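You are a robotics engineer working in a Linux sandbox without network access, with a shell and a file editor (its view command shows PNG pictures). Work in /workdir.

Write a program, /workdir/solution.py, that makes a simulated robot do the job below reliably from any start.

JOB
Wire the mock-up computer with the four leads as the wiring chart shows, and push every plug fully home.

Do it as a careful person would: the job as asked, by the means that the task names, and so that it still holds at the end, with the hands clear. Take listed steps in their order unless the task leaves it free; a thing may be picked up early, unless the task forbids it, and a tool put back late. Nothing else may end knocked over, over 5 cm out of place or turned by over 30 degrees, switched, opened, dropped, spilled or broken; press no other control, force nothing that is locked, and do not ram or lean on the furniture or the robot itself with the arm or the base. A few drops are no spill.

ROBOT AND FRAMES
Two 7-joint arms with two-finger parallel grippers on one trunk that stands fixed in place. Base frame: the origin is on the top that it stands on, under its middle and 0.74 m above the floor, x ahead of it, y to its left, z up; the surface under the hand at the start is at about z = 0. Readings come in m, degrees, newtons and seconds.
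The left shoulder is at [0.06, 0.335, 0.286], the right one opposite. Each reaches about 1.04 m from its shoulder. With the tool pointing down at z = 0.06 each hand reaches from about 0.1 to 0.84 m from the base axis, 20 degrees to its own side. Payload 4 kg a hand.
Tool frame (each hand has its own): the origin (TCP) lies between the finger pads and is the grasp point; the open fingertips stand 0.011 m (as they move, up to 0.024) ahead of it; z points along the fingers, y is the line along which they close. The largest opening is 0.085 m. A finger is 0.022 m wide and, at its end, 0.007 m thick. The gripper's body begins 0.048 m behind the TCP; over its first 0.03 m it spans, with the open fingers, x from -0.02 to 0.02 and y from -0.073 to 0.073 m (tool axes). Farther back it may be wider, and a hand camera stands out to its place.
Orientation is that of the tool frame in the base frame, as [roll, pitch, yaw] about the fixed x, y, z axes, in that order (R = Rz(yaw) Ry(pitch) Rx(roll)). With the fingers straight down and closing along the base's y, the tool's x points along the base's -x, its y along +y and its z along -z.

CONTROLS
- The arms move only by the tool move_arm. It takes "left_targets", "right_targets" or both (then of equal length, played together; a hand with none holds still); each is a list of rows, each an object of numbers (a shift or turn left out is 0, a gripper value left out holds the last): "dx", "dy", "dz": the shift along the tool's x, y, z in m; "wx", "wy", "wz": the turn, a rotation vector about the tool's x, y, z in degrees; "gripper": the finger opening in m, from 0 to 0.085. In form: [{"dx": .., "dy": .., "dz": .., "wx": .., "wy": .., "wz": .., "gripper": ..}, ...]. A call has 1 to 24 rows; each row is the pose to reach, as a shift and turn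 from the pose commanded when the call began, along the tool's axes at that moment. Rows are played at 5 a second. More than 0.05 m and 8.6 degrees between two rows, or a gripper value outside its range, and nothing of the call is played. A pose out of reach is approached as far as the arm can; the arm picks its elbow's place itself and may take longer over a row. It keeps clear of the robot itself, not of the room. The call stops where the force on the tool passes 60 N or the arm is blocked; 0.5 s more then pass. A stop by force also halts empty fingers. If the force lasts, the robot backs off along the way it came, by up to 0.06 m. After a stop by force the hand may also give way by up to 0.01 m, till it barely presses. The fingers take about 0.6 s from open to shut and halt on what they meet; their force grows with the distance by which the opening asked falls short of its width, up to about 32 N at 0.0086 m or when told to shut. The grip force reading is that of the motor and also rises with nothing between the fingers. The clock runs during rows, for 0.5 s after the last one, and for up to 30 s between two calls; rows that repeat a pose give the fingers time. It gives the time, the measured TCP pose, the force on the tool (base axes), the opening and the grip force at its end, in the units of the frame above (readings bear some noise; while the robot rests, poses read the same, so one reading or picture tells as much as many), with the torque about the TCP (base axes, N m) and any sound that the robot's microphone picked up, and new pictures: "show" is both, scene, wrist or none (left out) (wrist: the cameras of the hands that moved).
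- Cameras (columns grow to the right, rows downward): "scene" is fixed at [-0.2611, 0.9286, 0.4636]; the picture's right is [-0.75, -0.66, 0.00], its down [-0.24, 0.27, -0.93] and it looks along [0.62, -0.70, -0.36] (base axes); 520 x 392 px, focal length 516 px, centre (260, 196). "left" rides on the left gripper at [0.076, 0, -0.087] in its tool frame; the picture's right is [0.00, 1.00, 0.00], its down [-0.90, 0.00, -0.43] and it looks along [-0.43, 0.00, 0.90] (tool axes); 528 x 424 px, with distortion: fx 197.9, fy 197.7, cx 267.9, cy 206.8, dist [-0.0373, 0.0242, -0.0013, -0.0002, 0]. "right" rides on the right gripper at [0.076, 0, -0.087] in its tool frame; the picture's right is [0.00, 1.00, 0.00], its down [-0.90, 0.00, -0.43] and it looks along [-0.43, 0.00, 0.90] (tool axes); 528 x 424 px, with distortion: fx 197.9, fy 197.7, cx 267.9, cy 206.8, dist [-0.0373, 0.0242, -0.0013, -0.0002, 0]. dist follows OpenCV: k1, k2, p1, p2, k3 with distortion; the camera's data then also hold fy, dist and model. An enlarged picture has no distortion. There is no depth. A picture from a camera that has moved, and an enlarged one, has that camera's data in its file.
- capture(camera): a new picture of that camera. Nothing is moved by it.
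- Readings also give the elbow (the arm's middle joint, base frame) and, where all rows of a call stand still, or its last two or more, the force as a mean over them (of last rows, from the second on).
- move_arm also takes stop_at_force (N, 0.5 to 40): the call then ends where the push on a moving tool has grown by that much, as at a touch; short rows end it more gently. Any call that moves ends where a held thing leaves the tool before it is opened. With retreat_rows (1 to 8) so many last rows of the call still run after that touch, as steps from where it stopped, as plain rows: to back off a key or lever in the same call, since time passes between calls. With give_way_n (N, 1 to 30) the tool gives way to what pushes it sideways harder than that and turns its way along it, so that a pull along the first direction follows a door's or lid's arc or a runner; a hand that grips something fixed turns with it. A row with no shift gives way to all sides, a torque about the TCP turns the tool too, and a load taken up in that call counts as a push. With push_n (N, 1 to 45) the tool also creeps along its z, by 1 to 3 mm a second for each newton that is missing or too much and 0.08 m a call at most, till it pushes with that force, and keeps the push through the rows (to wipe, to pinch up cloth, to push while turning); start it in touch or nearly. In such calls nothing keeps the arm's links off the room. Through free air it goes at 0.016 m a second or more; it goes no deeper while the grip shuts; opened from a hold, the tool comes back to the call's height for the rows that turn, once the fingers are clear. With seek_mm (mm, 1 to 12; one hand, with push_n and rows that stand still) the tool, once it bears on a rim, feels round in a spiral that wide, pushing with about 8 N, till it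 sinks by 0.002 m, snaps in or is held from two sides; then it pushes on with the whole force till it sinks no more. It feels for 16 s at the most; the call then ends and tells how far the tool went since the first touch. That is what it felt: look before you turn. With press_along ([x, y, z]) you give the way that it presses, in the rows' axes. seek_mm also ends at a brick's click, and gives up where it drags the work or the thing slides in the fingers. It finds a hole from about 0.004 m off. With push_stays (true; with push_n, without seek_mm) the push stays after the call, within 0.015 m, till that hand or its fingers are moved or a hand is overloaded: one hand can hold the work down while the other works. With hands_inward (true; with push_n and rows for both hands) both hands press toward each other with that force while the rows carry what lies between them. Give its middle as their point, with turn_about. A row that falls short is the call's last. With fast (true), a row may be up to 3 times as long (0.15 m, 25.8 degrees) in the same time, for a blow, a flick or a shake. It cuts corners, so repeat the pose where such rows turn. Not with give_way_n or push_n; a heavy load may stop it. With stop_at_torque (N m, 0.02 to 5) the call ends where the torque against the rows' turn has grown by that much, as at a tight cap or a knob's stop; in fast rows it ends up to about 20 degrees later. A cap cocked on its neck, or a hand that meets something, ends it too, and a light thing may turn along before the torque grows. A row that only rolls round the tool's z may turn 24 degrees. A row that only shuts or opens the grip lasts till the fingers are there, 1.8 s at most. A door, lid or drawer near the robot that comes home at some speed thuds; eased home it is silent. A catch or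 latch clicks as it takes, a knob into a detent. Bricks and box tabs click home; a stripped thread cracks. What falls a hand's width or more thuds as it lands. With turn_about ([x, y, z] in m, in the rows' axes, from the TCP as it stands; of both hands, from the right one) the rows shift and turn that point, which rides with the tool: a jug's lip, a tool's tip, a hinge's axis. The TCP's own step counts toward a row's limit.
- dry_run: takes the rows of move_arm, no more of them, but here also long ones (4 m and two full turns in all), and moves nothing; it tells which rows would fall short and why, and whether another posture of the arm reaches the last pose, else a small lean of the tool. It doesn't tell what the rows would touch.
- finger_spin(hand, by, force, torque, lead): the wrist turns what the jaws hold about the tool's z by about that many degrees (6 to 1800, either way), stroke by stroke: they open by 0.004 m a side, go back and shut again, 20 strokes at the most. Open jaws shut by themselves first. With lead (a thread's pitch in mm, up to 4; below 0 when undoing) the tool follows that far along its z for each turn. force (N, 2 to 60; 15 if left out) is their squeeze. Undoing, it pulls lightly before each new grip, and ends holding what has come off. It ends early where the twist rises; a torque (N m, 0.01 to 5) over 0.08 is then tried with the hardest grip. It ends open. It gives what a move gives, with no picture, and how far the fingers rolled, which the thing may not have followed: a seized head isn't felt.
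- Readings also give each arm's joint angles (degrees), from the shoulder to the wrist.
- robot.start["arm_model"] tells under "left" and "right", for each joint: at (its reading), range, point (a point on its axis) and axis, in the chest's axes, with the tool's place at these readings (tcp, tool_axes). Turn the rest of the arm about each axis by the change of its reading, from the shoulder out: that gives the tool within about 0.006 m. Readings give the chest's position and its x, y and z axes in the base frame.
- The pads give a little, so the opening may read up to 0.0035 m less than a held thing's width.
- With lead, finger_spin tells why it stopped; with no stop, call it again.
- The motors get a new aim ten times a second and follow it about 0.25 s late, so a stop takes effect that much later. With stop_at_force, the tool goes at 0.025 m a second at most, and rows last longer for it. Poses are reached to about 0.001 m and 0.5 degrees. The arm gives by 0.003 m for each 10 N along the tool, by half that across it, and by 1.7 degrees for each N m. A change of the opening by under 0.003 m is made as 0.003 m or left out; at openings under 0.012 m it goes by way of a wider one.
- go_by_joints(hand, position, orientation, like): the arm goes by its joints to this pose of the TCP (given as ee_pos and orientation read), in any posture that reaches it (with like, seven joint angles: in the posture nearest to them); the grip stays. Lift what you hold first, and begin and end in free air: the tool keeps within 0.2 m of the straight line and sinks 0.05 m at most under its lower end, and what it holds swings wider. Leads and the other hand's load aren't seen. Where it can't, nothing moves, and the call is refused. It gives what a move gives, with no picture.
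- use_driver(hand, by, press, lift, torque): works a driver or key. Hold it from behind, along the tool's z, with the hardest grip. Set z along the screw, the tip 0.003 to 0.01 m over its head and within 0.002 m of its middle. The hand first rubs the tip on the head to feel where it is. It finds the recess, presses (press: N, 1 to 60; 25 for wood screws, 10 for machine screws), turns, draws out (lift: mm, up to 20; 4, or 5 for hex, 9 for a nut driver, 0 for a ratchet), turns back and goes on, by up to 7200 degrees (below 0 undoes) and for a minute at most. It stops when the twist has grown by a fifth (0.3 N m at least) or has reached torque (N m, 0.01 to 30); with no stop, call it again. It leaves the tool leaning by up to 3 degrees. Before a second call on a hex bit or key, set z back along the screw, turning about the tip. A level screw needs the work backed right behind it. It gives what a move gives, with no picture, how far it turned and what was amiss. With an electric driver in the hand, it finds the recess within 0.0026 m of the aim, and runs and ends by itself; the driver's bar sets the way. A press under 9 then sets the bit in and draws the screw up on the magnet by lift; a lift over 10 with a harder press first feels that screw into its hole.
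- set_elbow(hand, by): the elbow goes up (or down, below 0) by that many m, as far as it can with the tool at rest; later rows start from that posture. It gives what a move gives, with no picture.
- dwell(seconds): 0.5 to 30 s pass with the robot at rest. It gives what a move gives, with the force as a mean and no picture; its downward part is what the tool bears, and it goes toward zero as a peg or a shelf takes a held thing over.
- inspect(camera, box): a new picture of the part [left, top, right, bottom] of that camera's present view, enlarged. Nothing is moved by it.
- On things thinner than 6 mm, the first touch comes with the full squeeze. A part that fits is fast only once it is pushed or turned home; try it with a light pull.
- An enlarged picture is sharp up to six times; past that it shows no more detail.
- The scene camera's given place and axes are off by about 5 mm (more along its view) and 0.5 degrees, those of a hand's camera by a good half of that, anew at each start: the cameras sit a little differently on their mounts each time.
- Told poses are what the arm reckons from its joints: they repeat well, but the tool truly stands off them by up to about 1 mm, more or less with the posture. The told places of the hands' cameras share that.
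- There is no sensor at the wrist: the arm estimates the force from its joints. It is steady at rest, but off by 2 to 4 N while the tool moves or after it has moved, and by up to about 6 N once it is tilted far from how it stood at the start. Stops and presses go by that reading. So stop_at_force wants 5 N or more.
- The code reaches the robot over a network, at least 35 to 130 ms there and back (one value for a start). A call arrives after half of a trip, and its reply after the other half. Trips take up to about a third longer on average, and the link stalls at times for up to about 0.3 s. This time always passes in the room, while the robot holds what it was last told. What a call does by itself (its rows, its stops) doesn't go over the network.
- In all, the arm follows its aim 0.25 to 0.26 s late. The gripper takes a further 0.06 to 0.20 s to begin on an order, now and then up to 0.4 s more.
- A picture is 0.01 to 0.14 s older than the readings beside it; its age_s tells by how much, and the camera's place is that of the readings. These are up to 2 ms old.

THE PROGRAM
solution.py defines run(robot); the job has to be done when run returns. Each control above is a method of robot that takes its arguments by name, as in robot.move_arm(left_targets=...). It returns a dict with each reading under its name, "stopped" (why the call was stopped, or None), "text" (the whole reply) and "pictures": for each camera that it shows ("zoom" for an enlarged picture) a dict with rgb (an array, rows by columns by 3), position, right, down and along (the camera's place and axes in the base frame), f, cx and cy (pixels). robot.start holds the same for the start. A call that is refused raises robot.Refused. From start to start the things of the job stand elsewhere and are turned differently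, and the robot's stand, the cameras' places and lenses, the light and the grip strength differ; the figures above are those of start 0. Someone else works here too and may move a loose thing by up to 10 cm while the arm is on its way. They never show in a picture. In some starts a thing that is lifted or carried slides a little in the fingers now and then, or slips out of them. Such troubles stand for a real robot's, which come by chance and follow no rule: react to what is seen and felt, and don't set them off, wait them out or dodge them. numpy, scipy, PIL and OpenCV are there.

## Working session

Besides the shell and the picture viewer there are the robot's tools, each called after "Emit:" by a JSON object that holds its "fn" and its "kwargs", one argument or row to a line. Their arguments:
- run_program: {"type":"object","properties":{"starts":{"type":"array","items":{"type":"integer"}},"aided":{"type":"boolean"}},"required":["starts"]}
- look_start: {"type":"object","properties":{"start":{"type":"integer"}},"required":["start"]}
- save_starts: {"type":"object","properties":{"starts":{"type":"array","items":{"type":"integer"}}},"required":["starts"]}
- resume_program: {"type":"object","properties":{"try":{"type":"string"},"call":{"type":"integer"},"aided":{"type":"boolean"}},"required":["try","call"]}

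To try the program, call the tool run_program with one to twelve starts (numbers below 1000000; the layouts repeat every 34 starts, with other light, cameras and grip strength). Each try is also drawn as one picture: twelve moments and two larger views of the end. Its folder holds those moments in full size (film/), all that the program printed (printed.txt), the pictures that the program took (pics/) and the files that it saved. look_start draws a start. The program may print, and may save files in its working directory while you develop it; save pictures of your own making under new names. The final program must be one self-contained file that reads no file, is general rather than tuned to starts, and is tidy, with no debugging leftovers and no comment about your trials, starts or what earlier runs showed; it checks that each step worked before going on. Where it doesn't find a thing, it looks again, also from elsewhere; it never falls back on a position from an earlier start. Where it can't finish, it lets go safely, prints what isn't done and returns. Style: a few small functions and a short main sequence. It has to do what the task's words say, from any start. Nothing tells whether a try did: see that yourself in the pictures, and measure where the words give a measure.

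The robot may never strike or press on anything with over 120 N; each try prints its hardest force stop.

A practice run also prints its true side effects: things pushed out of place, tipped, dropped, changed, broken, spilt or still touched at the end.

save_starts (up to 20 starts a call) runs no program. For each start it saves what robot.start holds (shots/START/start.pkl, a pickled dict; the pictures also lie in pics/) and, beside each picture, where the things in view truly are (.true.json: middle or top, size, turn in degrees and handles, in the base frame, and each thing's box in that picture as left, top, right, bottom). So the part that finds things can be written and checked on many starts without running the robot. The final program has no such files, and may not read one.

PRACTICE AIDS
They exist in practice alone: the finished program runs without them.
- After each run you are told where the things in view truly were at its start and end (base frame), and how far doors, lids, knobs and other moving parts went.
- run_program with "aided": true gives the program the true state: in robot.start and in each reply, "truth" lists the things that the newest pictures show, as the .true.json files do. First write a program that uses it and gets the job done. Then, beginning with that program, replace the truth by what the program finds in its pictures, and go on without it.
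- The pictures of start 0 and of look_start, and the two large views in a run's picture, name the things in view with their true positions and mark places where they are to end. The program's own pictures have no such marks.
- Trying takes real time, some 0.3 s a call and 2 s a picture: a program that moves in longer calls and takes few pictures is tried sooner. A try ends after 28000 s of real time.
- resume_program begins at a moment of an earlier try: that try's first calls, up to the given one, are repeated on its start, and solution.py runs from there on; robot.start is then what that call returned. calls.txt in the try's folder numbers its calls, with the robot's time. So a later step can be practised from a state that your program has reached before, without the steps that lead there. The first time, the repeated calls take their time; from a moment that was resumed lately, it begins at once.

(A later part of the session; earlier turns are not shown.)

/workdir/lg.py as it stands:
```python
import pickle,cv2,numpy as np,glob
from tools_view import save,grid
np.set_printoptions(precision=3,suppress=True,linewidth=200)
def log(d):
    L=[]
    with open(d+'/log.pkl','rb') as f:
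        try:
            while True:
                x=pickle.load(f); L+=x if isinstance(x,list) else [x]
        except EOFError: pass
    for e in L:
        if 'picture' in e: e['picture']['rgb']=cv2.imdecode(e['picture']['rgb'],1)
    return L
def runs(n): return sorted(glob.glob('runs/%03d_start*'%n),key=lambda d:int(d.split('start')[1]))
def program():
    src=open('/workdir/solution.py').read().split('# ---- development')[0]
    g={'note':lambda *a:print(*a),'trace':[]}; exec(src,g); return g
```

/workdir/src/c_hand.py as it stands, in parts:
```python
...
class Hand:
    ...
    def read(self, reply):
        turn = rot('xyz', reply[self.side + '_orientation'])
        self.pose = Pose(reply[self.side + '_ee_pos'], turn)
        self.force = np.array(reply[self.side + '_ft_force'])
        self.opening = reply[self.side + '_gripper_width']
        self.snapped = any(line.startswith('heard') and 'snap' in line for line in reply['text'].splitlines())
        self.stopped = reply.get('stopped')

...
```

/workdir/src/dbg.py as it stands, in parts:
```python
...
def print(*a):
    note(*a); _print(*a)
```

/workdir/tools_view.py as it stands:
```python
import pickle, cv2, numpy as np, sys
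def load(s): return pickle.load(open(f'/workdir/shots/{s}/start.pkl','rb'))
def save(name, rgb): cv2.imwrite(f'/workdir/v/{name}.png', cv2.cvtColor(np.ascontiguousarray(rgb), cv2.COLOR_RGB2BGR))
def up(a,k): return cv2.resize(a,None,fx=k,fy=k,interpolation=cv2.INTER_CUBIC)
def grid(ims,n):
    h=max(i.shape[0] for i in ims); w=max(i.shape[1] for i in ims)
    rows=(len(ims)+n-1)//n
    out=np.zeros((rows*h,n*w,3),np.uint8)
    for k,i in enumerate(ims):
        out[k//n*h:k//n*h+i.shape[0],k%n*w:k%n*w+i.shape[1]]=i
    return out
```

View /workdir/v/s.png

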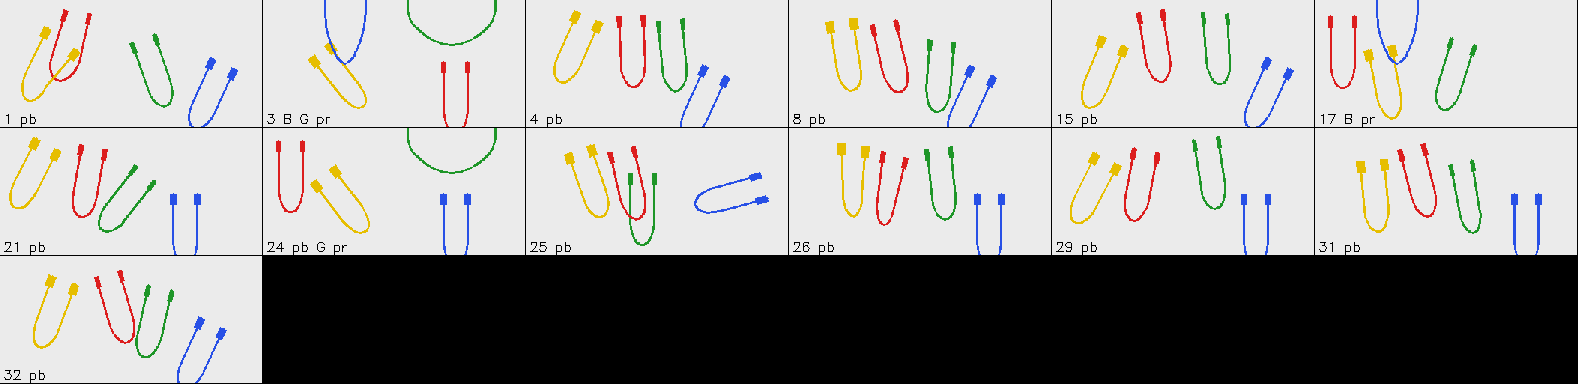

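Emit:
{"fn": "run_program", "kwargs": {
  "starts": [0,3,25,1,12,24],
  "aided": true
}}

```text
start 0: the program ran to its end; ended at 820 s after 521 calls; force stops 0; side effects: none; picture: runs/019_start0/film.png
truly, at the start (base frame, m): yellow video lead middle [0.269, 0.594, 0.003]; yellow video plug middle [0.371, 0.626, 0.006], turned -90.0 degrees; yellow video plug middle [0.371, 0.562, 0.006], turned -90.0 degrees; red power lead middle [0.216, 0.496, 0.003]; red power plug middle [0.322, 0.488, 0.006], turned -110.0 degrees; red power plug middle [0.301, 0.431, 0.006], turned -116.0 degrees; green audio lead middle [0.259, 0.402, 0.003]; green audio plug middle [0.366, 0.378, 0.006], turned -120.0 degrees; green audio plug middle [0.333, 0.323, 0.006], turned -120.0 degrees; blue usb lead middle [0.251, 0.23, 0.003]; blue usb plug middle [0.354, 0.204, 0.005], turned -121.0 degrees; blue usb plug middle [0.321, 0.149, 0.005], turned -121.0 degrees; wiring chart middle [0.598, 0.385, 0.255], turned -90.0 degrees; yellow keycap middle [0.36, 0.01, 0.016], turned -90.0 degrees; red keycap middle [0.31, 0.01, 0.016], turned -90.0 degrees; green key switch middle [0.255, 0.032, 0.019], turned -90.0 degrees
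truly, at the end (base frame, m): yellow video lead middle [0.346, 0.316, 0.027]; yellow video plug middle [0.405, 0.416, 0.034], turned -88.0 degrees; yellow video plug middle [0.404, 0.229, 0.034], turned -90.0 degrees; red power lead middle [0.309, 0.563, 0.016]; red power plug middle [0.405, 0.63, 0.034], turned -90.0 degrees; red power plug middle [0.405, 0.493, 0.034], turned -90.0 degrees; green audio lead middle [0.327, 0.224, 0.016]; green audio plug middle [0.407, 0.341, 0.034], turned -89.0 degrees; green audio plug middle [0.407, 0.109, 0.034], turned -90.0 degrees; blue usb lead middle [0.352, 0.447, 0.008]; blue usb plug middle [0.405, 0.455, 0.034], turned -90.0 degrees; blue usb plug middle [0.395, 0.56, 0.005], turned -14.0 degrees; wiring chart middle [0.598, 0.385, 0.255], turned -90.0 degrees; card cage middle [0.29, -0.62, 0.058], turned -90.0 degrees; blue kit board middle [0.305, -0.62, 0.012], turned -90.0 degrees; oak retaining bar middle [0.39, -0.62, 0.015], turned -90.0 degrees
Trying again: something is in the way of the fingers.
Trying again: something is in the way of the fingers.
LIMIT

start 3: the program ran to its end; ended at 867 s after 521 calls; force stops 0; side effects: none; picture: runs/019_start3/film.png
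truly, at the start (base frame, m): yellow video lead middle [0.183, 0.153, 0.004]; yellow video plug middle [0.245, 0.239, 0.006], turned -52.0 degrees; yellow video plug middle [0.281, 0.195, 0.006], turned -52.0 degrees; red power lead middle [0.223, 0.108, 0.004]; red power plug middle [0.331, 0.131, 0.006], turned -92.0 degrees; red power plug middle [0.318, 0.067, 0.006], turned -93.0 degrees; green audio lead middle [0.248, -0.025, 0.004]; green audio plug middle [0.355, 0.003, 0.006], turned -92.0 degrees; green audio plug middle [0.35, -0.06, 0.006], turned -94.0 degrees; blue usb lead middle [0.184, -0.078, 0.005]; blue usb plug middle [0.284, -0.104, 0.005], turned -121.0 degrees; blue usb plug middle [0.257, -0.158, 0.005], turned -121.0 degrees; wiring chart middle [0.598, 0.035, 0.255], turned -90.0 degrees; yellow keycap middle [0.36, -0.34, 0.016], turned -90.0 degrees; red keycap middle [0.31, -0.34, 0.016], turned -90.0 degrees; green key switch middle [0.255, -0.318, 0.019], turned -90.0 degrees
truly, at the end (base frame, m): yellow video lead middle [0.258, -0.086, 0.007]; yellow video plug middle [0.321, -0.165, 0.006], turned -153.0 degrees; yellow video plug middle [0.329, -0.126, 0.009], turned -89.0 degrees; red power lead middle [0.243, 0.178, 0.003]; red power plug middle [0.354, 0.18, 0.006], turned -110.0 degrees; red power plug middle [0.306, 0.078, 0.006], turned -134.0 degrees; green audio lead middle [0.325, -0.123, 0.017]; green audio plug middle [0.407, -0.009, 0.034], turned -89.0 degrees; green audio plug middle [0.407, -0.241, 0.034], turned -91.0 degrees; blue usb lead middle [0.295, 0.129, 0.01]; blue usb plug middle [0.383, 0.154, 0.005], turned -102.0 degrees; blue usb plug middle [0.405, 0.105, 0.034], turned -90.0 degrees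; green key switch middle [0.255, -0.318, 0.019], turned -90.0 degrees; red key switch middle [0.255, -0.345, 0.019], turned -90.0 degrees; red keycap middle [0.31, -0.34, 0.016], turned -90.0 degrees; yellow keycap middle [0.36, -0.34, 0.016], turned -90.0 degrees
Trying again: something is in the way of the fingers.
Trying again: something is in the way of the fingers.
Trying again: something is in the way of the fingers.
Trying again: something is in the way of the fingers.
Trying again: the fingers did not close on the plug.
Trying again: the fingers did not close on the plug.
Trying again: the fingers did not close on the plug.
Trying again: the fingers did not close on the plug.
LIMIT

start 25: the program ran to its end; ended at 817 s after 521 calls; force stops 0; side effects: none; picture: runs/019_start25/film.png
truly, at the start (base frame, m): yellow video lead middle [0.192, 0.348, 0.003]; yellow video plug middle [0.278, 0.411, 0.006], turned -71.0 degrees; yellow video plug middle [0.299, 0.351, 0.006], turned -71.0 degrees; red power lead middle [0.188, 0.244, 0.004]; red power plug middle [0.28, 0.3, 0.006], turned -77.0 degrees; red power plug middle [0.295, 0.237, 0.006], turned -77.0 degrees; green audio lead middle [0.119, 0.216, 0.003]; green audio plug middle [0.223, 0.249, 0.006], turned -90.0 degrees; green audio plug middle [0.223, 0.185, 0.006], turned -90.0 degrees; blue usb lead middle [0.195, -0.006, 0.003]; blue usb plug middle [0.28, 0.059, 0.005], turned -70.0 degrees; blue usb plug middle [0.302, -0.001, 0.005], turned -70.0 degrees; wiring chart middle [0.548, 0.185, 0.255], turned -90.0 degrees; yellow keycap middle [0.31, -0.19, 0.016], turned -90.0 degrees; red keycap middle [0.26, -0.19, 0.016], turned -90.0 degrees; green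 key switch middle [0.205, -0.168, 0.019], turned -90.0 degrees
truly, at the end (base frame, m): yellow video lead middle [0.292, 0.164, 0.029]; yellow video plug middle [0.355, 0.217, 0.034], turned -90.0 degrees; yellow video plug middle [0.354, 0.031, 0.034], turned -95.0 degrees; red power lead middle [0.266, 0.337, 0.017]; red power plug middle [0.355, 0.43, 0.034], turned -89.0 degrees; red power plug middle [0.353, 0.293, 0.033], turned -89.0 degrees; green audio lead middle [0.285, 0.031, 0.025]; green audio plug middle [0.357, -0.091, 0.034], turned -98.0 degrees; green audio plug middle [0.357, 0.141, 0.034], turned -90.0 degrees; blue usb lead middle [0.258, 0.315, 0.017]; blue usb plug middle [0.355, 0.363, 0.034], turned -90.0 degrees; blue usb plug middle [0.355, 0.255, 0.034], turned -90.0 degrees; wiring chart middle [0.548, 0.185, 0.255], turned -90.0 degrees; keypad case middle [0.255, -0.37, 0.027], turned -90.0 degrees; teal kit board middle [0.255, -0.37, 0.008], turned -90.0 degrees; keypad leaflet middle [0.504, -0.37, 0.133], turned -90.0 degrees
Trying again: the green plug did not stay in COMPUTER SOUND.
Trying again: the fingers did not close on the plug.
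LIMIT

start 1: the program ran to its end; ended at 901 s after 521 calls; force stops 0; side effects: none; picture: runs/019_start1/film.png
truly, at the start (base frame, m): yellow video lead middle [0.21, 0.575, 0.004]; yellow video plug middle [0.322, 0.556, 0.006], turned -116.0 degrees; yellow video plug middle [0.264, 0.48, 0.006], turned -131.0 degrees; red power lead middle [0.264, 0.496, 0.003]; red power plug middle [0.368, 0.506, 0.006], turned -107.0 degrees; red power plug middle [0.359, 0.441, 0.006], turned -102.0 degrees; green audio lead middle [0.194, 0.257, 0.003]; green audio plug middle [0.282, 0.321, 0.006], turned -71.0 degrees; green audio plug middle [0.303, 0.26, 0.006], turned -71.0 degrees; blue usb lead middle [0.215, 0.14, 0.003]; blue usb plug middle [0.317, 0.17, 0.005], turned -91.0 degrees; blue usb plug middle [0.316, 0.106, 0.005], turned -91.0 degrees; wiring chart middle [0.598, 0.335, 0.255], turned -90.0 degrees; yellow keycap middle [0.36, -0.04, 0.016], turned -90.0 degrees; red keycap middle [0.31, -0.04, 0.016], turned -90.0 degrees; green keycap middle [0.36, -0.09, 0.016], turned -90.0 degrees
truly, at the end (base frame, m): yellow video lead middle [0.299, 0.353, 0.009]; yellow video plug middle [0.402, 0.367, 0.032], turned -89.0 degrees; yellow video plug middle [0.367, 0.4, 0.009], turned -44.0 degrees; red power lead middle [0.309, 0.513, 0.017]; red power plug middle [0.405, 0.58, 0.034], turned -90.0 degrees; red power plug middle [0.405, 0.443, 0.034], turned -90.0 degrees; green audio lead middle [0.326, 0.175, 0.017]; green audio plug middle [0.408, 0.291, 0.034], turned -90.0 degrees; green audio plug middle [0.408, 0.059, 0.034], turned -90.0 degrees; blue usb lead middle [0.143, 0.151, 0.003]; blue usb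 plug middle [0.244, 0.125, 0.007], turned -123.0 degrees; blue usb plug middle [0.227, 0.104, 0.005], turned -99.0 degrees; green key switch middle [0.255, -0.018, 0.019], turned -90.0 degrees; red key switch middle [0.255, -0.045, 0.019], turned -90.0 degrees; red keycap middle [0.31, -0.04, 0.016], turned -90.0 degrees; blue key switch middle [0.255, -0.072, 0.019], turned -90.0 degrees
Trying again: something is in the way of the fingers.
Trying again: the fingers did not close on the plug.
Trying again: the fingers did not close on the plug.
Trying again: the fingers did not close on the plug.
LIMIT

start 12: the program ran to its end; ended at 840 s after 521 calls; force stops 0; side effects: none; picture: runs/019_start12/film.png
truly, at the start (base frame, m): yellow video lead middle [0.257, 0.226, 0.003]; yellow video plug middle [0.358, 0.261, 0.006], turned -88.0 degrees; yellow video plug middle [0.36, 0.197, 0.006], turned -88.0 degrees; red power lead middle [0.268, 0.136, 0.003]; red power plug middle [0.373, 0.157, 0.006], turned -96.0 degrees; red power plug middle [0.365, 0.093, 0.006], turned -96.0 degrees; green audio lead middle [0.164, 0.091, 0.003]; green audio plug middle [0.273, 0.091, 0.006], turned -103.0 degrees; green audio plug middle [0.254, 0.031, 0.006], turned -108.0 degrees; blue usb lead middle [0.167, -0.138, 0.003]; blue usb plug middle [0.264, -0.094, 0.005], turned -83.0 degrees; blue usb plug middle [0.272, -0.158, 0.005], turned -83.0 degrees; wiring chart middle [0.598, 0.035, 0.255], turned -90.0 degrees; green key switch middle [0.255, -0.318, 0.019], turned -90.0 degrees; yellow keycap middle [0.36, -0.34, 0.016], turned -90.0 degrees; red keycap middle [0.31, -0.34, 0.016], turned -90.0 degrees
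truly, at the end (base frame, m): yellow video lead middle [0.338, -0.092, 0.004]; yellow video plug middle [0.254, -0.17, 0.006], turned 79.0 degrees; yellow video plug middle [0.248, 0.028, 0.008], turned 66.0 degrees; red power lead middle [0.301, 0.242, 0.011]; red power plug middle [0.405, 0.28, 0.034], turned -90.0 degrees; red power plug middle [0.393, 0.177, 0.013], turned -105.0 degrees; green audio lead middle [0.325, -0.124, 0.017]; green audio plug middle [0.407, -0.009, 0.034], turned -90.0 degrees; green audio plug middle [0.407, -0.241, 0.034], turned -91.0 degrees; blue usb lead middle [0.289, 0.141, 0.009]; blue usb plug middle [0.365, 0.188, 0.005], turned -110.0 degrees; blue usb plug middle [0.405, 0.105, 0.034], turned -90.0 degrees; keypad case middle [0.305, -0.52, 0.027], turned -90.0 degrees; wiring chart middle [0.598, 0.035, 0.255], turned -90.0 degrees; yellow key switch middle [0.255, -0.399, 0.019], turned -90.0 degrees; teal kit board middle [0.305, -0.52, 0.008], turned -90.0 degrees
Trying again: the fingers did not close on the plug.
Trying again: the fingers did not close on the plug.
Trying again: the fingers did not close on the plug.
Trying again: the fingers did not close on the plug.
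Trying again: the fingers did not close on the plug.
Trying again: the fingers did not close on the plug.
Trying again: the fingers did not close on the plug.
LIMIT

start 24: the program ran to its end; ended at 64 s after 33 calls; force stops 1, the hardest at 60 N; side effects: none; picture: runs/019_start24/film.png
truly, at the start (base frame, m): yellow video lead middle [0.193, 0.147, 0.003]; yellow video plug middle [0.254, 0.234, 0.006], turned -53.0 degrees; yellow video plug middle [0.293, 0.183, 0.006], turned -53.0 degrees; red power lead middle [0.268, 0.132, 0.004]; red power plug middle [0.362, 0.192, 0.006], turned -88.0 degrees; red power plug middle [0.365, 0.129, 0.006], turned -88.0 degrees; green audio lead middle [0.226, 0.008, 0.003]; green audio plug middle [0.331, 0.039, 0.006], turned -91.0 degrees; green audio plug middle [0.33, -0.025, 0.006], turned -91.0 degrees; blue usb lead middle [0.2, -0.155, 0.003]; blue usb plug middle [0.286, -0.091, 0.005], turned -71.0 degrees; blue usb plug middle [0.307, -0.152, 0.005], turned -71.0 degrees; wiring chart middle [0.598, 0.035, 0.255], turned -90.0 degrees; green key switch middle [0.255, -0.318, 0.019], turned -90.0 degrees; yellow keycap middle [0.36, -0.34, 0.016], turned -90.0 degrees; red keycap middle [0.31, -0.34, 0.016], turned -90.0 degrees
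truly, at the end (base frame, m): yellow video lead middle [0.193, 0.147, 0.003]; yellow video plug middle [0.254, 0.234, 0.006], turned -53.0 degrees; yellow video plug middle [0.293, 0.183, 0.006], turned -53.0 degrees; red power lead middle [0.268, 0.132, 0.004]; red power plug middle [0.362, 0.192, 0.006], turned -88.0 degrees; red power plug middle [0.365, 0.129, 0.006], turned -88.0 degrees; green audio lead middle [0.226, 0.008, 0.003]; green audio plug middle [0.331, 0.039, 0.006], turned -91.0 degrees; green audio plug middle [0.33, -0.025, 0.006], turned -91.0 degrees; blue usb lead middle [0.2, -0.155, 0.003]; blue usb plug middle [0.286, -0.091, 0.005], turned -71.0 degrees; blue usb plug middle [0.307, -0.152, 0.005], turned -71.0 degrees; keypad case middle [0.305, -0.52, 0.027], turned -90.0 degrees; yellow key switch middle [0.255, -0.399, 0.019], turned -90.0 degrees; teal kit board middle [0.305, -0.52, 0.008], turned -90.0 degrees; blue key switch middle [0.255, -0.372, 0.019], turned -90.0 degrees
solution.py:122: RuntimeWarning: divide by zero encountered in divide
  red, green, blue = np.moveaxis(np.log((self.rgb + 4) / self.wood), -1, 0)
solution.py:123: RuntimeWarning: invalid value encountered in subtract
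  u, v = green - red, blue - green
Giving up: the rig was not found.
Not done: no plug is home in DRIVE DATA, MONITOR IN, COMPUTER VIDEO, COMPUTER USB, BATTERY OUT, COMPUTER POWER, COMPUTER SOUND, SPEAKER IN.
```

```bash
cd /workdir && head -12 runs/019_start24/moves.txt | cut -c1-260; head -8 runs/019_start24/notes.txt | cut -c1-200; head -5 runs/019_start12/moves.txt | cut -c1-200; python - <<'E'
from tools_view import load
for s in range(34):
    S=load(s); print(s,S['left_ee_pos'],S['right_ee_pos'],[round(x) for x in S['left_joint angles']],[round(x) for x in S['right_joint angles']]) if s in(0,2,3,12,24,25,15,1) else None
E
python ortho.py 19 12
```

```text
1 4 <module><_run_code [436 324 306] [0 0 0] q[-52 38 -93 94 38 88 138] f[0 0 0] o85.1  
2 5 take_posture<<module> [330 300 360] [0 0 0] q[-70 31 -115 101 28 93 133] f[0 -3 0] o85.1  
3 17 take_posture<<module><_run_cod [330 50 330] [0 0 0] q[1 21 -64 89 -161 -82 -66] f[0 1 1] o85.1  
4 21 travel<find_rig<measure_rig [321 200 359] [0 -12 0] q[90 -17 41 108 -159 -78 -53] f[-1 -2 0] o85.1  
6 25 travel<find_rig<measure_rig [332 35 270] [0 0 0] q[174 -39 93 98 -141 -83 -87] f[-1 1 1] o85.1  
8 28 travel<measure_rig [323 210 94] [0 0 0] q[149 -48 100 134 -119 -56 -91] f[-2 -1 1] o85.1  
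10 31 travel<measure_rig [324 62 94] [0 0 0] q[175 -62 95 119 -113 -73 -110] f[0 0 1] o85.1 row 6 (row 6: joint 1 at its end (1 is at the shoulder); short by 0.019 m and 0.0 degrees) 
12 33 travel<measure_rig [378 276 103] [0 0 -30] q[137 -70 81 128 -111 -84 -56] f[0 -1 0] o85.1  
14 36 travel<measure_rig [378 264 104] [0 0 30] q[138 -60 90 128 -115 -72 -112] f[0 -2 0] o85.1  
16 38 travel<measure_rig [409 465 102] [0 0 0] q[109 -72 83 119 -109 -87 -49] f[0 -1 1] o85.1  
18 41 travel<measure_rig [321 327 93] [0 0 0] q[125 -64 82 139 -113 -75 -83] f[1 0 0] o85.1  
20 43 travel<measure_rig [378 200 103] [0 0 -30] q[150 -67 85 124 -112 -81 -64] f[-1 0 1] o85.1  
socket DRIVE DATA [0. 2.4 0.2] 0.93
[call 10 row 6 (row 6: joint 1 at its end (1 is at the shoulder); short by 0.019 m and 0.0 degrees)]
socket MONITOR IN [-0. -2.1 1.1] 0.97
socket COMPUTER VIDEO [-0. 0.9 -2. ] 0.14
socket COMPUTER USB [-0. 1.8 0.2] 0.94
socket BATTERY OUT [-0.002 1. 0.3 ] 0.9
socket COMPUTER POWER [ 0. -0.1 0.2] 0.94
socket COMPUTER SOUND [ 0. -0.6 -4. ] 0.29
1 4 <module><_run_code [414 200 345] [0 0 0] q[-10 12 -38 89 8 82 152] f[0 0 0] o85.3  
2 6 take_posture<<module> [330 300 360] [0 0 0] q[-3 -5 -8 102 -1 84 175] f[-2 -1 1] o85.3  
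3 19 take_posture<<module><_run_cod [330 50 330] [0 0 0] q[1 22 -64 88 -160 -83 -66] f[1 1 0] o85.3  
4 22 travel<find_rig<measure_rig [320 200 360] [0 -12 0] q[-68 22 -125 106 -151 -81 -62] f[0 -1 1] o85.3  
6 25 travel<find_rig<measure_rig [327 36 269] [0 0 -1] q[3 29 -68 95 -153 -75 -75] f[-2 0 0] o85.3  
0 [0.3929, 0.4886, 0.378] [0.3684, 0.0739, 0.3462] [-1, 8, 29, 86, -4, 87, -150] [53, 27, 1, 63, -1, 89, 128]
1 [0.4149, 0.5814, 0.2759] [0.3762, 0.0098, 0.3384] [-20, 19, 22, 90, -8, 72, -137] [47, 21, 0, 75, 0, 84, 133]
2 [0.3811, 0.257, 0.3416] [0.3655, -0.0917, 0.3749] [124, -33, 74, 99, 32, 91, 127] [22, 11, -19, 82, 4, 87, 138]
3 [0.4793, 0.2564, 0.2718] [0.441, -0.1271, 0.3376] [-11, 20, -29, 91, 10, 71, 160] [6, 20, -31, 80, 10, 83, 143]
12 [0.414, 0.1998, 0.3446] [0.3624, -0.1017, 0.3755] [-10, 12, -38, 89, 8, 82, 152] [21, 10, -19, 84, 3, 87, 140]
15 [0.4404, 0.5904, 0.2841] [0.3725, 0.0478, 0.2513] [-19, 23, 24, 84, -9, 76, -137] [50, 27, -1, 81, 0, 72, 129]
24 [0.4365, 0.3244, 0.3056] [0.3603, -0.1078, 0.3643] [-52, 38, -93, 94, 38, 88, 138] [16, 10, -24, 86, 4, 85, 140]
25 [0.4144, 0.4594, 0.3194] [0.3763, 0.0096, 0.2854] [4, 10, 30, 94, -5, 77, -154] [47, 22, 0, 82, 0, 75, 133]
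18
```

View /workdir/v/s.png

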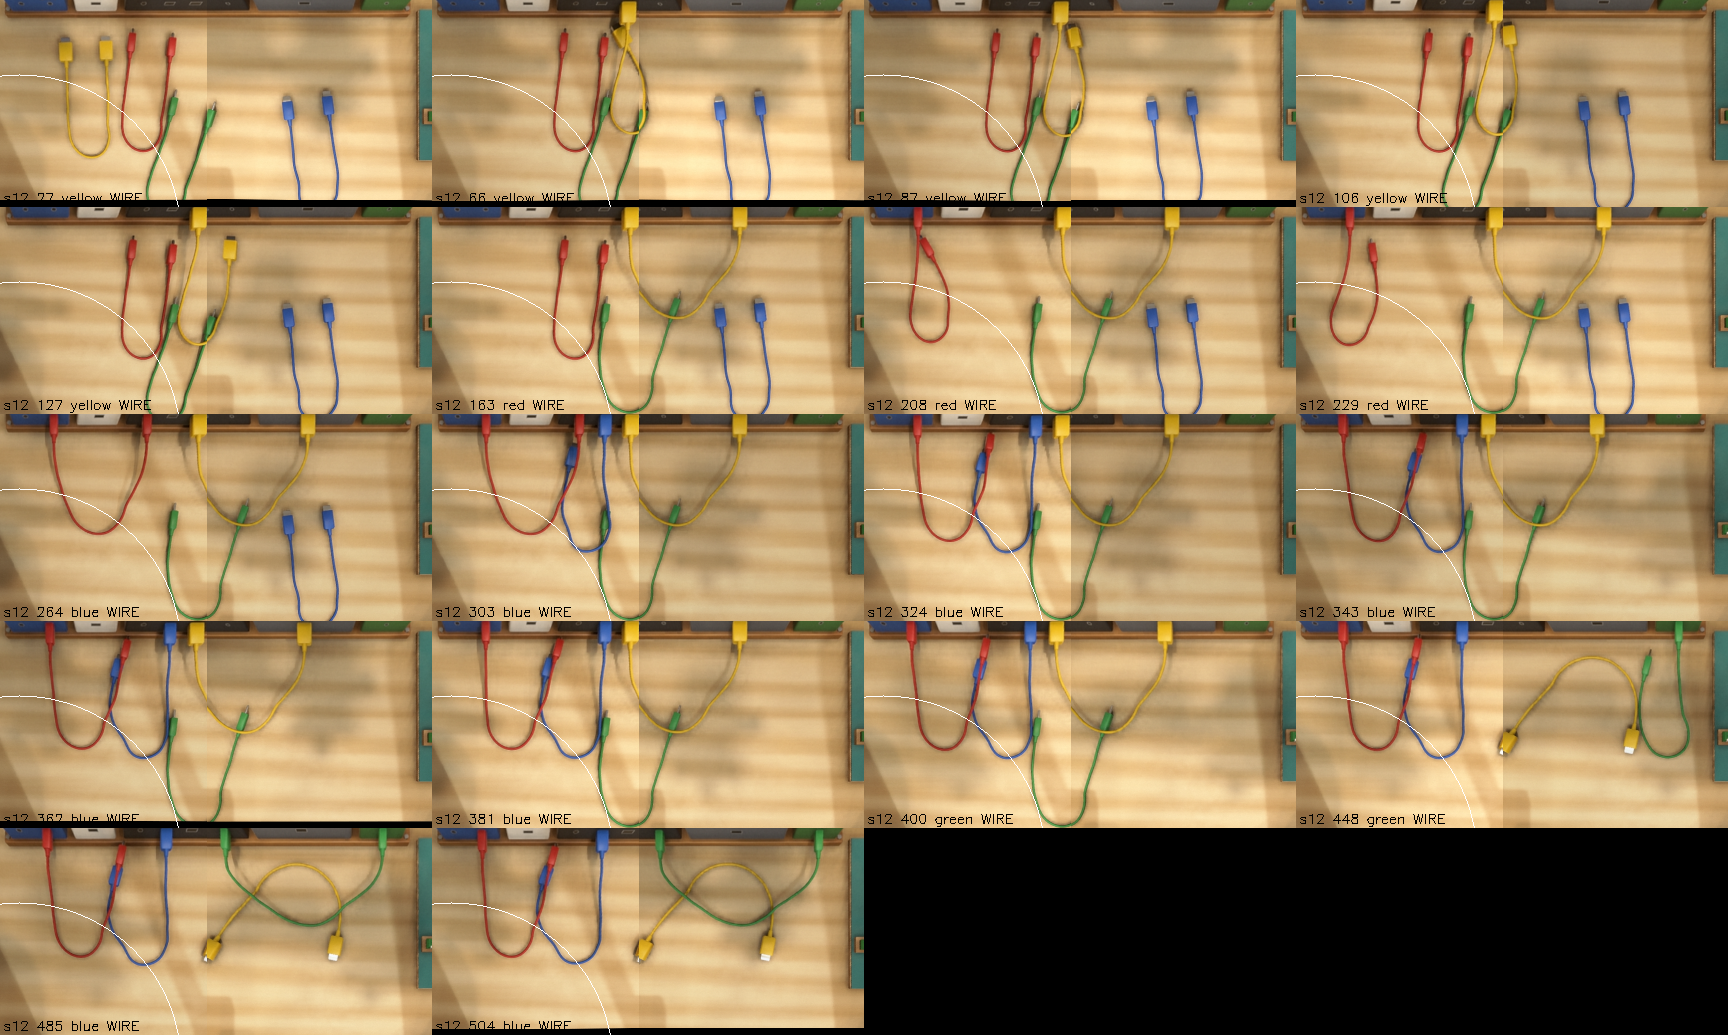

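```bash
cd /workdir && tail -n +13 runs/019_start24/moves.txt | cut -c1-230; cat > land.py <<'E'
import re,sys
from lg import *
for d in runs(int(sys.argv[1])):
    N=open(d+'/notes.txt').read().splitlines()
    for i,l in enumerate(N):
        if l.startswith(('landing','park ')):
            j=next(k for k in range(i,-1,-1) if N[k].startswith('->')); c=N[next(k for k in range(j,-1,-1) if N[k].startswith('=='))].split()[1]
            g=N[next(k for k in range(j,-1,-1) if N[k].startswith('grasp'))].split('(')[1]
            e=next((k for k in range(i,len(N)) if N[k].startswith('==')),len(N))
            print(d.split('start')[1],N[j][3:],'('+g,l,'=>',[x[5:] for x in N[i:e] if x.startswith('seen '+c)],[x for x in N[i:e] if 'call' in x or 'Trying' in x])
E
python land.py 19 | cut -c1-250
```

```text
22 45 travel<measure_rig [381 41 105] [-1 0 5] q[176 -64 95 108 -113 -78 -104] f[0 1 0] o85.1 row 6 (row 6: joint 1 at its end (1 is at the shoulder); short by 0.01 m and 2.0 degrees) 
24 50 travel<find_rig<measure_rig [591 625 355] [-1 -12 -25] q[122 -60 77 45 -111 -108 28] f[-1 -1 -1] o85.1  
25 51 travel<find_rig<measure_rig [591 625 355] [0 -12 -25] q[122 -60 77 46 -111 -108 28] f[-1 0 0] o85.1  
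27 54 travel<find_rig<measure_rig [463 354 358] [0 -12 -25] q[115 -48 64 95 -131 -94 -21] f[0 0 2] o85.1  
29 56 travel<find_rig<measure_rig [474 342 268] [-1 0 -25] q[128 -52 79 96 -129 -94 -24] f[-1 0 2] o85.1  
31 58 squeeze<let_go<<module> [474 342 268] [-1 0 -25] q[128 -52 79 96 -129 -94 -24] f[-1 0 2] o85.1  
32 61 let_go<<module> [638 499 272] [-1 2 -45] q[141 -64 88 48 -108 -111 33] f[-5 2 -2] o85.1  stopped in row 10 (left hand): the force on the tool passed its limit at 60 N (the readings are from after the stop); the commanded pos
33 64 travel<<module> [300 505 310] [0 2 -1] q[78 -42 66 107 -143 -94 -16] f[1 -2 1] o85.1  
0 connect DRIVE DATA 1 (0, 0, 0, 0, 0) landing [-0.07 0.127 0. ] => ['blue [-0.064 0.198] 50 0.83'] []
0 connect COMPUTER SOUND 1 (0, 0, 0, 0, 0) landing [-0.08 -0.115 0. ] => ['green [-0.036 -0.08 ] 20 0.9'] []
0 connect COMPUTER VIDEO 1 (0, 0, 0, 0, 0) landing [-0.08 -0.029 0. ] => ['yellow [-0.116 0.102] 100 0.96'] []
0 connect BATTERY OUT 1 (0, 0, 0, 0, 0) landing [-0.08 0.174 0. ] => ['red [-0.062 0.19 ] 10 0.93'] []
1 park DRIVE DATA 1 (0, 0, 0, 0, 0) park blue [-0.18 -0.22 0.005] -25.03 1 => ['blue [-0.19 -0.234] -10 0.89', 'blue [-0.174 -0.212] -30 0.88'] ['[call 46 stopped: stopped in row 3 (left hand): the force on the tool changed by as much as was asked; t
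1 connect SPEAKER IN -1 (0, -4, 0, 0, 0) landing [-0.08 -0.207 0. ] => ['green [-0.058 -0.216] 10 0.96'] []
1 connect COMPUTER VIDEO 1 (0, 0, 0, 0, 0) landing [-0.08 -0.009 0. ] => ['yellow [-0.044 0.056] 50 0.98'] []
1 connect BATTERY OUT 1 (0, 0, 0, 0, 0) landing [-0.08 0.174 0. ] => ['red [-0.042 0.232] 30 0.9'] []
3 connect COMPUTER USB -1 (0, 0, 0, 0, 0) landing [-0.08 0.139 0. ] => ['blue [-0.072 0.074] -20 0.8'] []
3 connect SPEAKER IN -1 (0, 0, 0, 0, 0) landing [-0.08 -0.207 0. ] => ['green [-0.042 -0.228] -10 1.0'] []
3 connect MONITOR IN -1 (0, -8, 0, 0, 0) landing [-0.07 -0.117 0. ] => ['yellow [-0.044 -0.196] -40 0.96'] []
12 connect COMPUTER VIDEO 1 (0, 0, 0, 0, 0) landing [-0.08 -0.039 0. ] => ['yellow [-0.038 0.028] 30 0.8'] []
12 connect BATTERY OUT 1 (0, 0, 0, 0, 0) landing [-0.08 0.174 0. ] => ['red [-0.044 0.23 ] 30 0.89'] []
12 connect COMPUTER USB -1 (0, 0, 0, 0, 0) landing [-0.07 0.149 0. ] => ['blue [-0.046 0.108] -10 0.81'] []
12 connect SPEAKER IN -1 (0, 0, 0, 1, 1) landing [-0.08 -0.207 0. ] => ['green [-0.05 -0.23] -10 0.94'] ["[call 419 ['heard: pop, pop, thud']]"]
25 park DRIVE DATA 1 (0, -4, 0, 0, 0) park blue [-0.14 -0.27 0.005] -74.95 1 => ['blue [-0.138 -0.276] -80 0.76', 'blue [-0.152 -0.27 ] 140 0.44'] ['[call 46 stopped: stopped in row 4 (left hand): the force on the tool changed by as much as was asked
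25 connect MONITOR IN -1 (0, -8, 0, 0, 0) landing [-0.08 -0.087 0. ] => ['yellow [-0.032 -0.132] -20 0.97'] []
25 connect COMPUTER POWER -1 (0, -4, 0, 0, 0) landing [-0.07 0.247 0. ] => ['red [-0.072 0.19 ] 10 0.9'] []
25 connect COMPUTER SOUND 1 (0, -16, 0, 0, 0) landing [-0.07 -0.105 0. ] => ['green [-0.124 0.03 ] 50 0.96', 'green [-0.06 -0.032] 20 0.95'] ['Trying again: the green plug did not stay in COMPUTER SOUND.']
25 connect SPEAKER IN -1 (0, 0, 12, 0, 0) landing [-0.08 -0.207 0. ] => ['green [-0.096 -0.294] -60 0.94'] []
25 connect DRIVE DATA 1 (0, -4, -12, 1, 5) landing [-0.07 0.057 0. ] => ['blue [-0.06 0.126] -10 0.94'] []
```

```bash
cd /workdir && cat > qs.py <<'E'
import re,sys
from lg import *
for d in sum([runs(int(n)) for n in sys.argv[1:]],[]):
    M=[l for l in open(d+'/moves.txt')][2:]
    Q=np.array([[int(x) for x in re.search(r'q\[(.*?)\]',l).group(1).split()] for l in M])
    print(d,Q.min(0),Q.max(0),'short:',[l.split()[0] for l in M if 'short by' in l][:8])
E
python qs.py 17 19; grep -h "fly" runs/019_start{0,25}/moves.txt | cut -c1-125 | head -32; grep -h "short by" runs/019_start{0,1,3,12,25}/moves.txt | cut -c1-250 | head; python - <<'E'
import sys; sys.path.insert(0,'/workdir')
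from lg import *
for s in (0,12):
  for e in log('runs/019_start%d'%s):
    if e['tag'] in('check_hold','plug_in_socket') and e['call']<330:
        P=[t for t in e['truth'] if 'plug' in t['name']]
        h=min(P,key=lambda t:np.linalg.norm(np.array(t['centre'])-e['at']))
        print(s,e['call'],e['tag'],h['name'],[(((np.array(t['centre'])-h['centre'])*1000).round().tolist(),t['yaw']+90) for t in P if t['name']==h['name'] and t is not h])
E
```

```text
runs/017_start0 [-103   15 -124   88 -163 -100 -123] [  13   72  -40  140 -101  -25   30] short: []
runs/017_start1 [-106   17 -124   88 -161 -100 -140] [  24   65  -30  140 -103  -19   15] short: []
runs/017_start3 [ -75   17 -124   42 -162  -91 -149] [  50   70   -5  140 -116    3  -23] short: []
runs/017_start9 [-104   15 -124   75 -160  -83 -127] [  37   57  -23  140 -103  -16  -13] short: []
runs/017_start15 [-122    3 -144   88 -176 -102 -134] [  28   80  -38  140 -104  -26   19] short: []
runs/017_start25 [-112   11 -134   74 -169  -95 -156] [  53   62  -13  141 -108  -11   -5] short: []
runs/019_start0 [-126   12 -145   60 -173 -108 -123] [  11   71  -23  139 -101  -20   33] short: []
runs/019_start1 [-119    8 -146   66 -175 -118 -152] [ 19  68 -10 145 -99  -7  31] short: ['281', '302', '323', '344', '365', '386']
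runs/019_start3 [ -81   16 -124   40 -162 -101 -116] [  50   70  -32  140 -107  -14  -33] short: []
runs/019_start12 [ -83   18 -130   41 -160 -102 -121] [ 51  70 -26 145 -91 -17 -32] short: ['317']
runs/019_start24 [   1  -72  -64   45 -161 -111 -112] [ 176   21  100  139 -108  -56   33] short: ['10', '22']
runs/019_start25 [-108    7 -137   57 -174 -101 -144] [  41   69  -30  140 -103  -23   -8] short: []
39 72 fly<connect [355 204 97] [0 1 -31] q[-25 50 -76 124 -121 -60 -54] f[0 1 0] o17.2  
40 86 fly<connect [424 161 419] [0 0 -31] q[-20 35 -92 70 -143 -107 -29] f[-1 2 1] o16.8  
41 91 travel<fly<connect [422 579 420] [1 -2 0] q[-74 39 -91 65 -137 -108 0] f[0 0 0] o16.8  
42 93 fly<connect [421 579 270] [1 -1 0] q[-79 46 -88 89 -133 -88 -9] f[0 2 1] o16.8  
194 324 fly<connect [364 378 96] [0 1 -29] q[-50 34 -57 127 -135 -42 -9] f[0 1 -1] o10.8  
195 338 fly<connect [434 339 420] [0 0 -29] q[-51 22 -76 75 -159 -99 9] f[-1 2 1] o10.8  
196 341 travel<fly<connect [410 336 420] [0 0 0] q[-54 14 -70 79 -167 -96 -13] f[1 3 0] o10.8  
197 343 fly<connect [410 338 270] [0 0 0] q[-53 19 -66 103 -161 -70 -19] f[1 2 1] o10.8  
299 482 fly<connect [370 625 97] [0 2 0] q[-74 43 -49 105 -139 -53 6] f[0 -1 0] o21.2  
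300 496 fly<connect [454 626 419] [4 -5 0] q[-67 29 -59 60 -152 -96 17] f[-1 2 1] o20.8  
301 499 travel<fly<connect [411 423 421] [0 0 0] q[-64 16 -66 77 -166 -97 0] f[2 -1 -1] o20.8  
302 502 fly<connect [412 424 270] [0 0 0] q[-62 20 -62 101 -161 -70 -5] f[0 2 0] o20.8  
400 644 fly<connect [344 483 97] [0 1 -5] q[-65 33 -51 124 -140 -42 -9] f[0 1 1] o12.0  
401 658 fly<connect [424 475 420] [0 0 -5] q[-65 21 -67 72 -160 -99 8] f[0 1 -2] o12.0  
402 661 travel<fly<connect [411 627 420] [2 -3 0] q[-74 28 -64 63 -153 -98 20] f[1 0 -1] o12.0  
403 664 fly<connect [411 626 270] [2 -3 0] q[-78 32 -61 88 -150 -74 14] f[0 1 0] o12.0  
39 73 fly<park [279 58 98] [0 5 20] q[11 37 -51 119 -146 -43 -103] f[0 0 -2] o16.8  
40 87 fly<park [354 85 420] [0 0 20] q[-5 20 -67 74 -162 -98 -78] f[-1 2 -2] o16.8  
41 91 travel<fly<park [251 -152 419] [1 -10 -75] q[35 38 -79 59 -136 -99 -21] f[1 2 2] o17.1  
42 94 fly<park [252 -152 270] [1 -10 -75] q[28 44 -78 84 -130 -78 -31] f[1 -1 -1] o17.1  
64 130 fly<connect [297 350 98] [0 7 18] q[-53 33 -62 133 -141 -44 -57] f[0 2 0] o20.9  
65 144 fly<connect [371 376 420] [0 0 18] q[-81 18 -96 84 -162 -97 -31] f[0 1 0] o20.9  
66 148 travel<fly<connect [361 32 419] [0 -1 0] q[6 27 -69 67 -154 -101 -68] f[1 0 -1] o20.9  
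67 151 fly<connect [361 31 270] [-1 0 0] q[2 32 -67 92 -150 -76 -73] f[1 2 0] o20.9  
162 277 fly<connect [295 237 98] [0 5 13] q[-23 29 -54 133 -146 -38 -70] f[1 2 0] o11.9  
163 291 fly<connect [372 254 420] [0 0 13] q[-54 17 -90 83 -163 -98 -48] f[1 1 0] o11.9  
164 293 travel<fly<connect [371 366 420] [0 0 0] q[-74 27 -105 85 -153 -101 -28] f[1 1 0] o11.9  
165 295 fly<connect [371 366 271] [0 0 0] q[-71 33 -97 109 -146 -78 -35] f[0 1 1] o11.9  
236 385 fly<connect [220 248 98] [0 18 0] q[-31 42 -71 136 -143 -51 -69] f[1 1 -1] o11.3  
237 399 fly<connect [300 248 420] [0 0 0] q[-66 25 -120 92 -158 -101 -52] f[0 1 0] o10.7  
238 402 travel<fly<connect [370 148 420] [0 0 0] q[-24 22 -84 78 -157 -99 -55] f[-1 0 1] o10.7  
239 404 fly<connect [370 148 269] [0 0 0] q[-24 28 -78 102 -152 -74 -62] f[0 2 2] o10.7  
281 496 put_down<set_aside [310 364 63] [-1 -8 47] q[-52 59 -86 145 -100 -68 -138] f[-1 -1 0] o2.4 row 3 (row 3: joint 4 at its end (1 is at the shoulder); short by 0.008 m and 0.0 degrees) 
302 532 put_down<set_aside [313 361 87] [1 -13 48] q[-47 51 -86 145 -104 -67 -142] f[-1 -1 1] o1.1 row 3 (row 3: joint 4 at its end (1 is at the shoulder); short by 0.03 m and 0.0 degrees) 
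323 568 put_down<set_aside [308 356 104] [1 -14 46] q[-48 43 -86 145 -108 -62 -138] f[-1 -1 0] o2.7 row 3 (row 3: joint 4 at its end (1 is at the shoulder); short by 0.027 m and 0.0 degrees) 
344 603 put_down<set_aside [311 360 122] [0 -18 49] q[-47 36 -86 145 -110 -60 -139] f[-2 -1 0] o1.1 row 2 (row 2: joint 4 at its end (1 is at the shoulder); short by 0.008 m and 0.0 degrees) 
365 641 put_down<set_aside [318 365 86] [0 -15 55] q[-45 53 -86 145 -102 -70 -151] f[0 -2 0] o2.4 row 3 (row 3: joint 4 at its end (1 is at the shoulder); short by 0.029 m and 0.0 degrees) 
386 679 put_down<set_aside [307 356 102] [1 -13 47] q[-48 44 -86 145 -108 -62 -138] f[0 -2 2] o2.7 row 3 (row 3: joint 4 at its end (1 is at the shoulder); short by 0.024 m and 0.0 degrees) 
317 509 put_down<set_aside [300 188 51] [0 -11 -12] q[-13 65 -86 145 -92 -73 -120] f[0 0 1] o2.7 row 4 (row 4: joint 4 at its end (1 is at the shoulder); short by 0.025 m and 0.0 degrees) 
0 46 check_hold blue usb plug [([-12.0, 20.0, -29.0], 42.0)]
0 62 plug_in_socket blue usb plug [([-50.0, 21.0, -27.0], 55.0)]
0 143 plug_in_socket yellow video plug [([11.0, 122.0, 0.0], 0.0)]
0 162 check_hold blue usb plug [([-47.0, 126.0, -29.0], 71.0)]
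0 178 plug_in_socket blue usb plug [([-92.0, 119.0, -28.0], 80.0)]
0 201 check_hold green audio plug [([11.0, -28.0, -29.0], 6.0)]
0 219 plug_in_socket green audio plug [([-24.0, -35.0, -28.0], 16.0)]
0 238 check_hold green audio plug [([48.0, 233.0, 0.0], 0.0)]
0 256 plug_in_socket green audio plug [([0.0, 232.0, 0.0], 0.0)]
0 306 check_hold yellow video plug [([-55.0, 73.0, -27.0], 76.0)]
0 322 plug_in_socket yellow video plug [([-102.0, 74.0, -27.0], 96.0)]
12 46 check_hold yellow video plug [([4.0, 2.0, -28.0], 20.0)]
12 62 plug_in_socket yellow video plug [([-23.0, -4.0, -27.0], 30.0)]
12 102 plug_in_socket blue usb plug [([-8.0, 64.0, 0.0], 7.0)]
12 142 check_hold yellow video plug [([44.0, 188.0, -1.0], 0.0)]
12 159 plug_in_socket yellow video plug [([0.0, 188.0, -1.0], 0.0)]
12 188 check_hold red power plug [([-7.0, -9.0, -27.0], 24.0)]
12 204 plug_in_socket red power plug [([-29.0, -13.0, -28.0], 30.0)]
12 244 check_hold red power plug [([44.0, 137.0, 1.0], 0.0)]
12 260 plug_in_socket red power plug [([0.0, 137.0, 0.0], 0.0)]
12 283 check_hold blue usb plug [([-6.0, 30.0, -28.0], -13.0)]
12 299 plug_in_socket blue usb plug [([-32.0, 39.0, -28.0], -14.0)]
```

```bash
cd /workdir && python ortho.py 19 0:0:300 3:0:290 && grep -v -e '^seen' -e '^socket' -e '^aim' -e '^firm' -e '^slid' -e '^push' -e '^home' runs/019_start3/notes.txt | cut -c1-110 | sed -n '8,50p'
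```

```text
21
 firm [-0.4 -1. -0.6] [0.2 1. 0. ] 0.77
 slid [ 0.1 -1. -1. ] [ 0.525 -0.129 0.096] 0.79
== blue WIRE call 66 t 120.0 {'green': [], 'yellow': ['green'], 'red': ['yellow']}
close blue [360.2 102.6 4.3] [ 1.6 6. -25. ] 0.79
grasp 6.16 17.0 True (0, 8, 0, 0, 12)
-> connect DRIVE DATA 1
[call 76 stopped: stopped in row 4 (left hand): the force on the tool changed by as much as was asked; the c]
Trying again: something is in the way of the fingers.
== blue WIRE call 84 t 150.4 {'green': [], 'yellow': ['green'], 'red': ['yellow']}
close blue [360.5 102.2 4.8] [ -2.3 5.3 -25.4] 0.82
grasp 5.08 17.0 True (0, 4, 0, 0, 10)
-> connect DRIVE DATA 1
[call 94 stopped: stopped in row 4 (left hand): the force on the tool changed by as much as was asked; the c]
Trying again: something is in the way of the fingers.
== blue WIRE call 102 t 178.7 {'green': [], 'yellow': ['green'], 'red': ['yellow']}
close blue [361.3 102.2 5. ] [ -0.1 5.6 -25.2] 0.78
grasp 6.16 17.0 True (0, 8, 0, 0, 12)
-> connect DRIVE DATA 1
[call 112 stopped: stopped in row 4 (left hand): the force on the tool changed by as much as was asked; the c]
Trying again: something is in the way of the fingers.
== blue WIRE call 120 t 210.2 {'green': [], 'yellow': ['green'], 'red': ['yellow']}
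close blue [361.6 102.1 5.3] [ -4.3 4.9 -25.8] 0.81
grasp 6.88 4.0 False (0, -4, 0, 0, 0)
-> set_aside DRIVE DATA 1
took 3.2 [ 0.075 0.606 -0.023]
aside blue [-0.06 0.13 0.005] -25.74 0.0 0
[call 135 stopped: stopped in row 2 (left hand): the force on the tool changed by as much as was asked; the c]
== blue WIRE call 141 t 243.9 {'green': [], 'yellow': ['green'], 'red': ['yellow']}
close blue [378.1 167.4 4.6] [ 2.7 5.5 -15.1] 0.9
grasp 6.92 4.0 False (0, -16, 0, 0, 0)
-> set_aside DRIVE DATA 1
took 2.8 [-0.65 0.389 -0.817]
aside blue [-0.07 0.11 0.005] -15.05 0.0 0
== blue WIRE call 162 t 277.8 {'green': [], 'yellow': ['green'], 'red': ['yellow']}
close blue [366.9 150.2 5.1] [-2.5 5.8 -5.7] 0.85
grasp 7.2 4.0 False (0, -20, 0, 0, 0)
-> set_aside DRIVE DATA 1
took 2.3 [-0.159 0.483 0.387]
aside blue [-0.09 0.09 0.005] -5.65 0.0 0
[call 177 stopped: stopped in row 2 (left hand): the force on the tool changed by as much as was asked; the c]
== blue WIRE call 183 t 310.4 {'green': [], 'yellow': ['green'], 'red': ['yellow']}
close blue [352.9 133.4 4.5] [-4.6 -0.1 1.4] 0.84
grasp 8.44 4.0 False (0, -32, 0, 0, 2)
```

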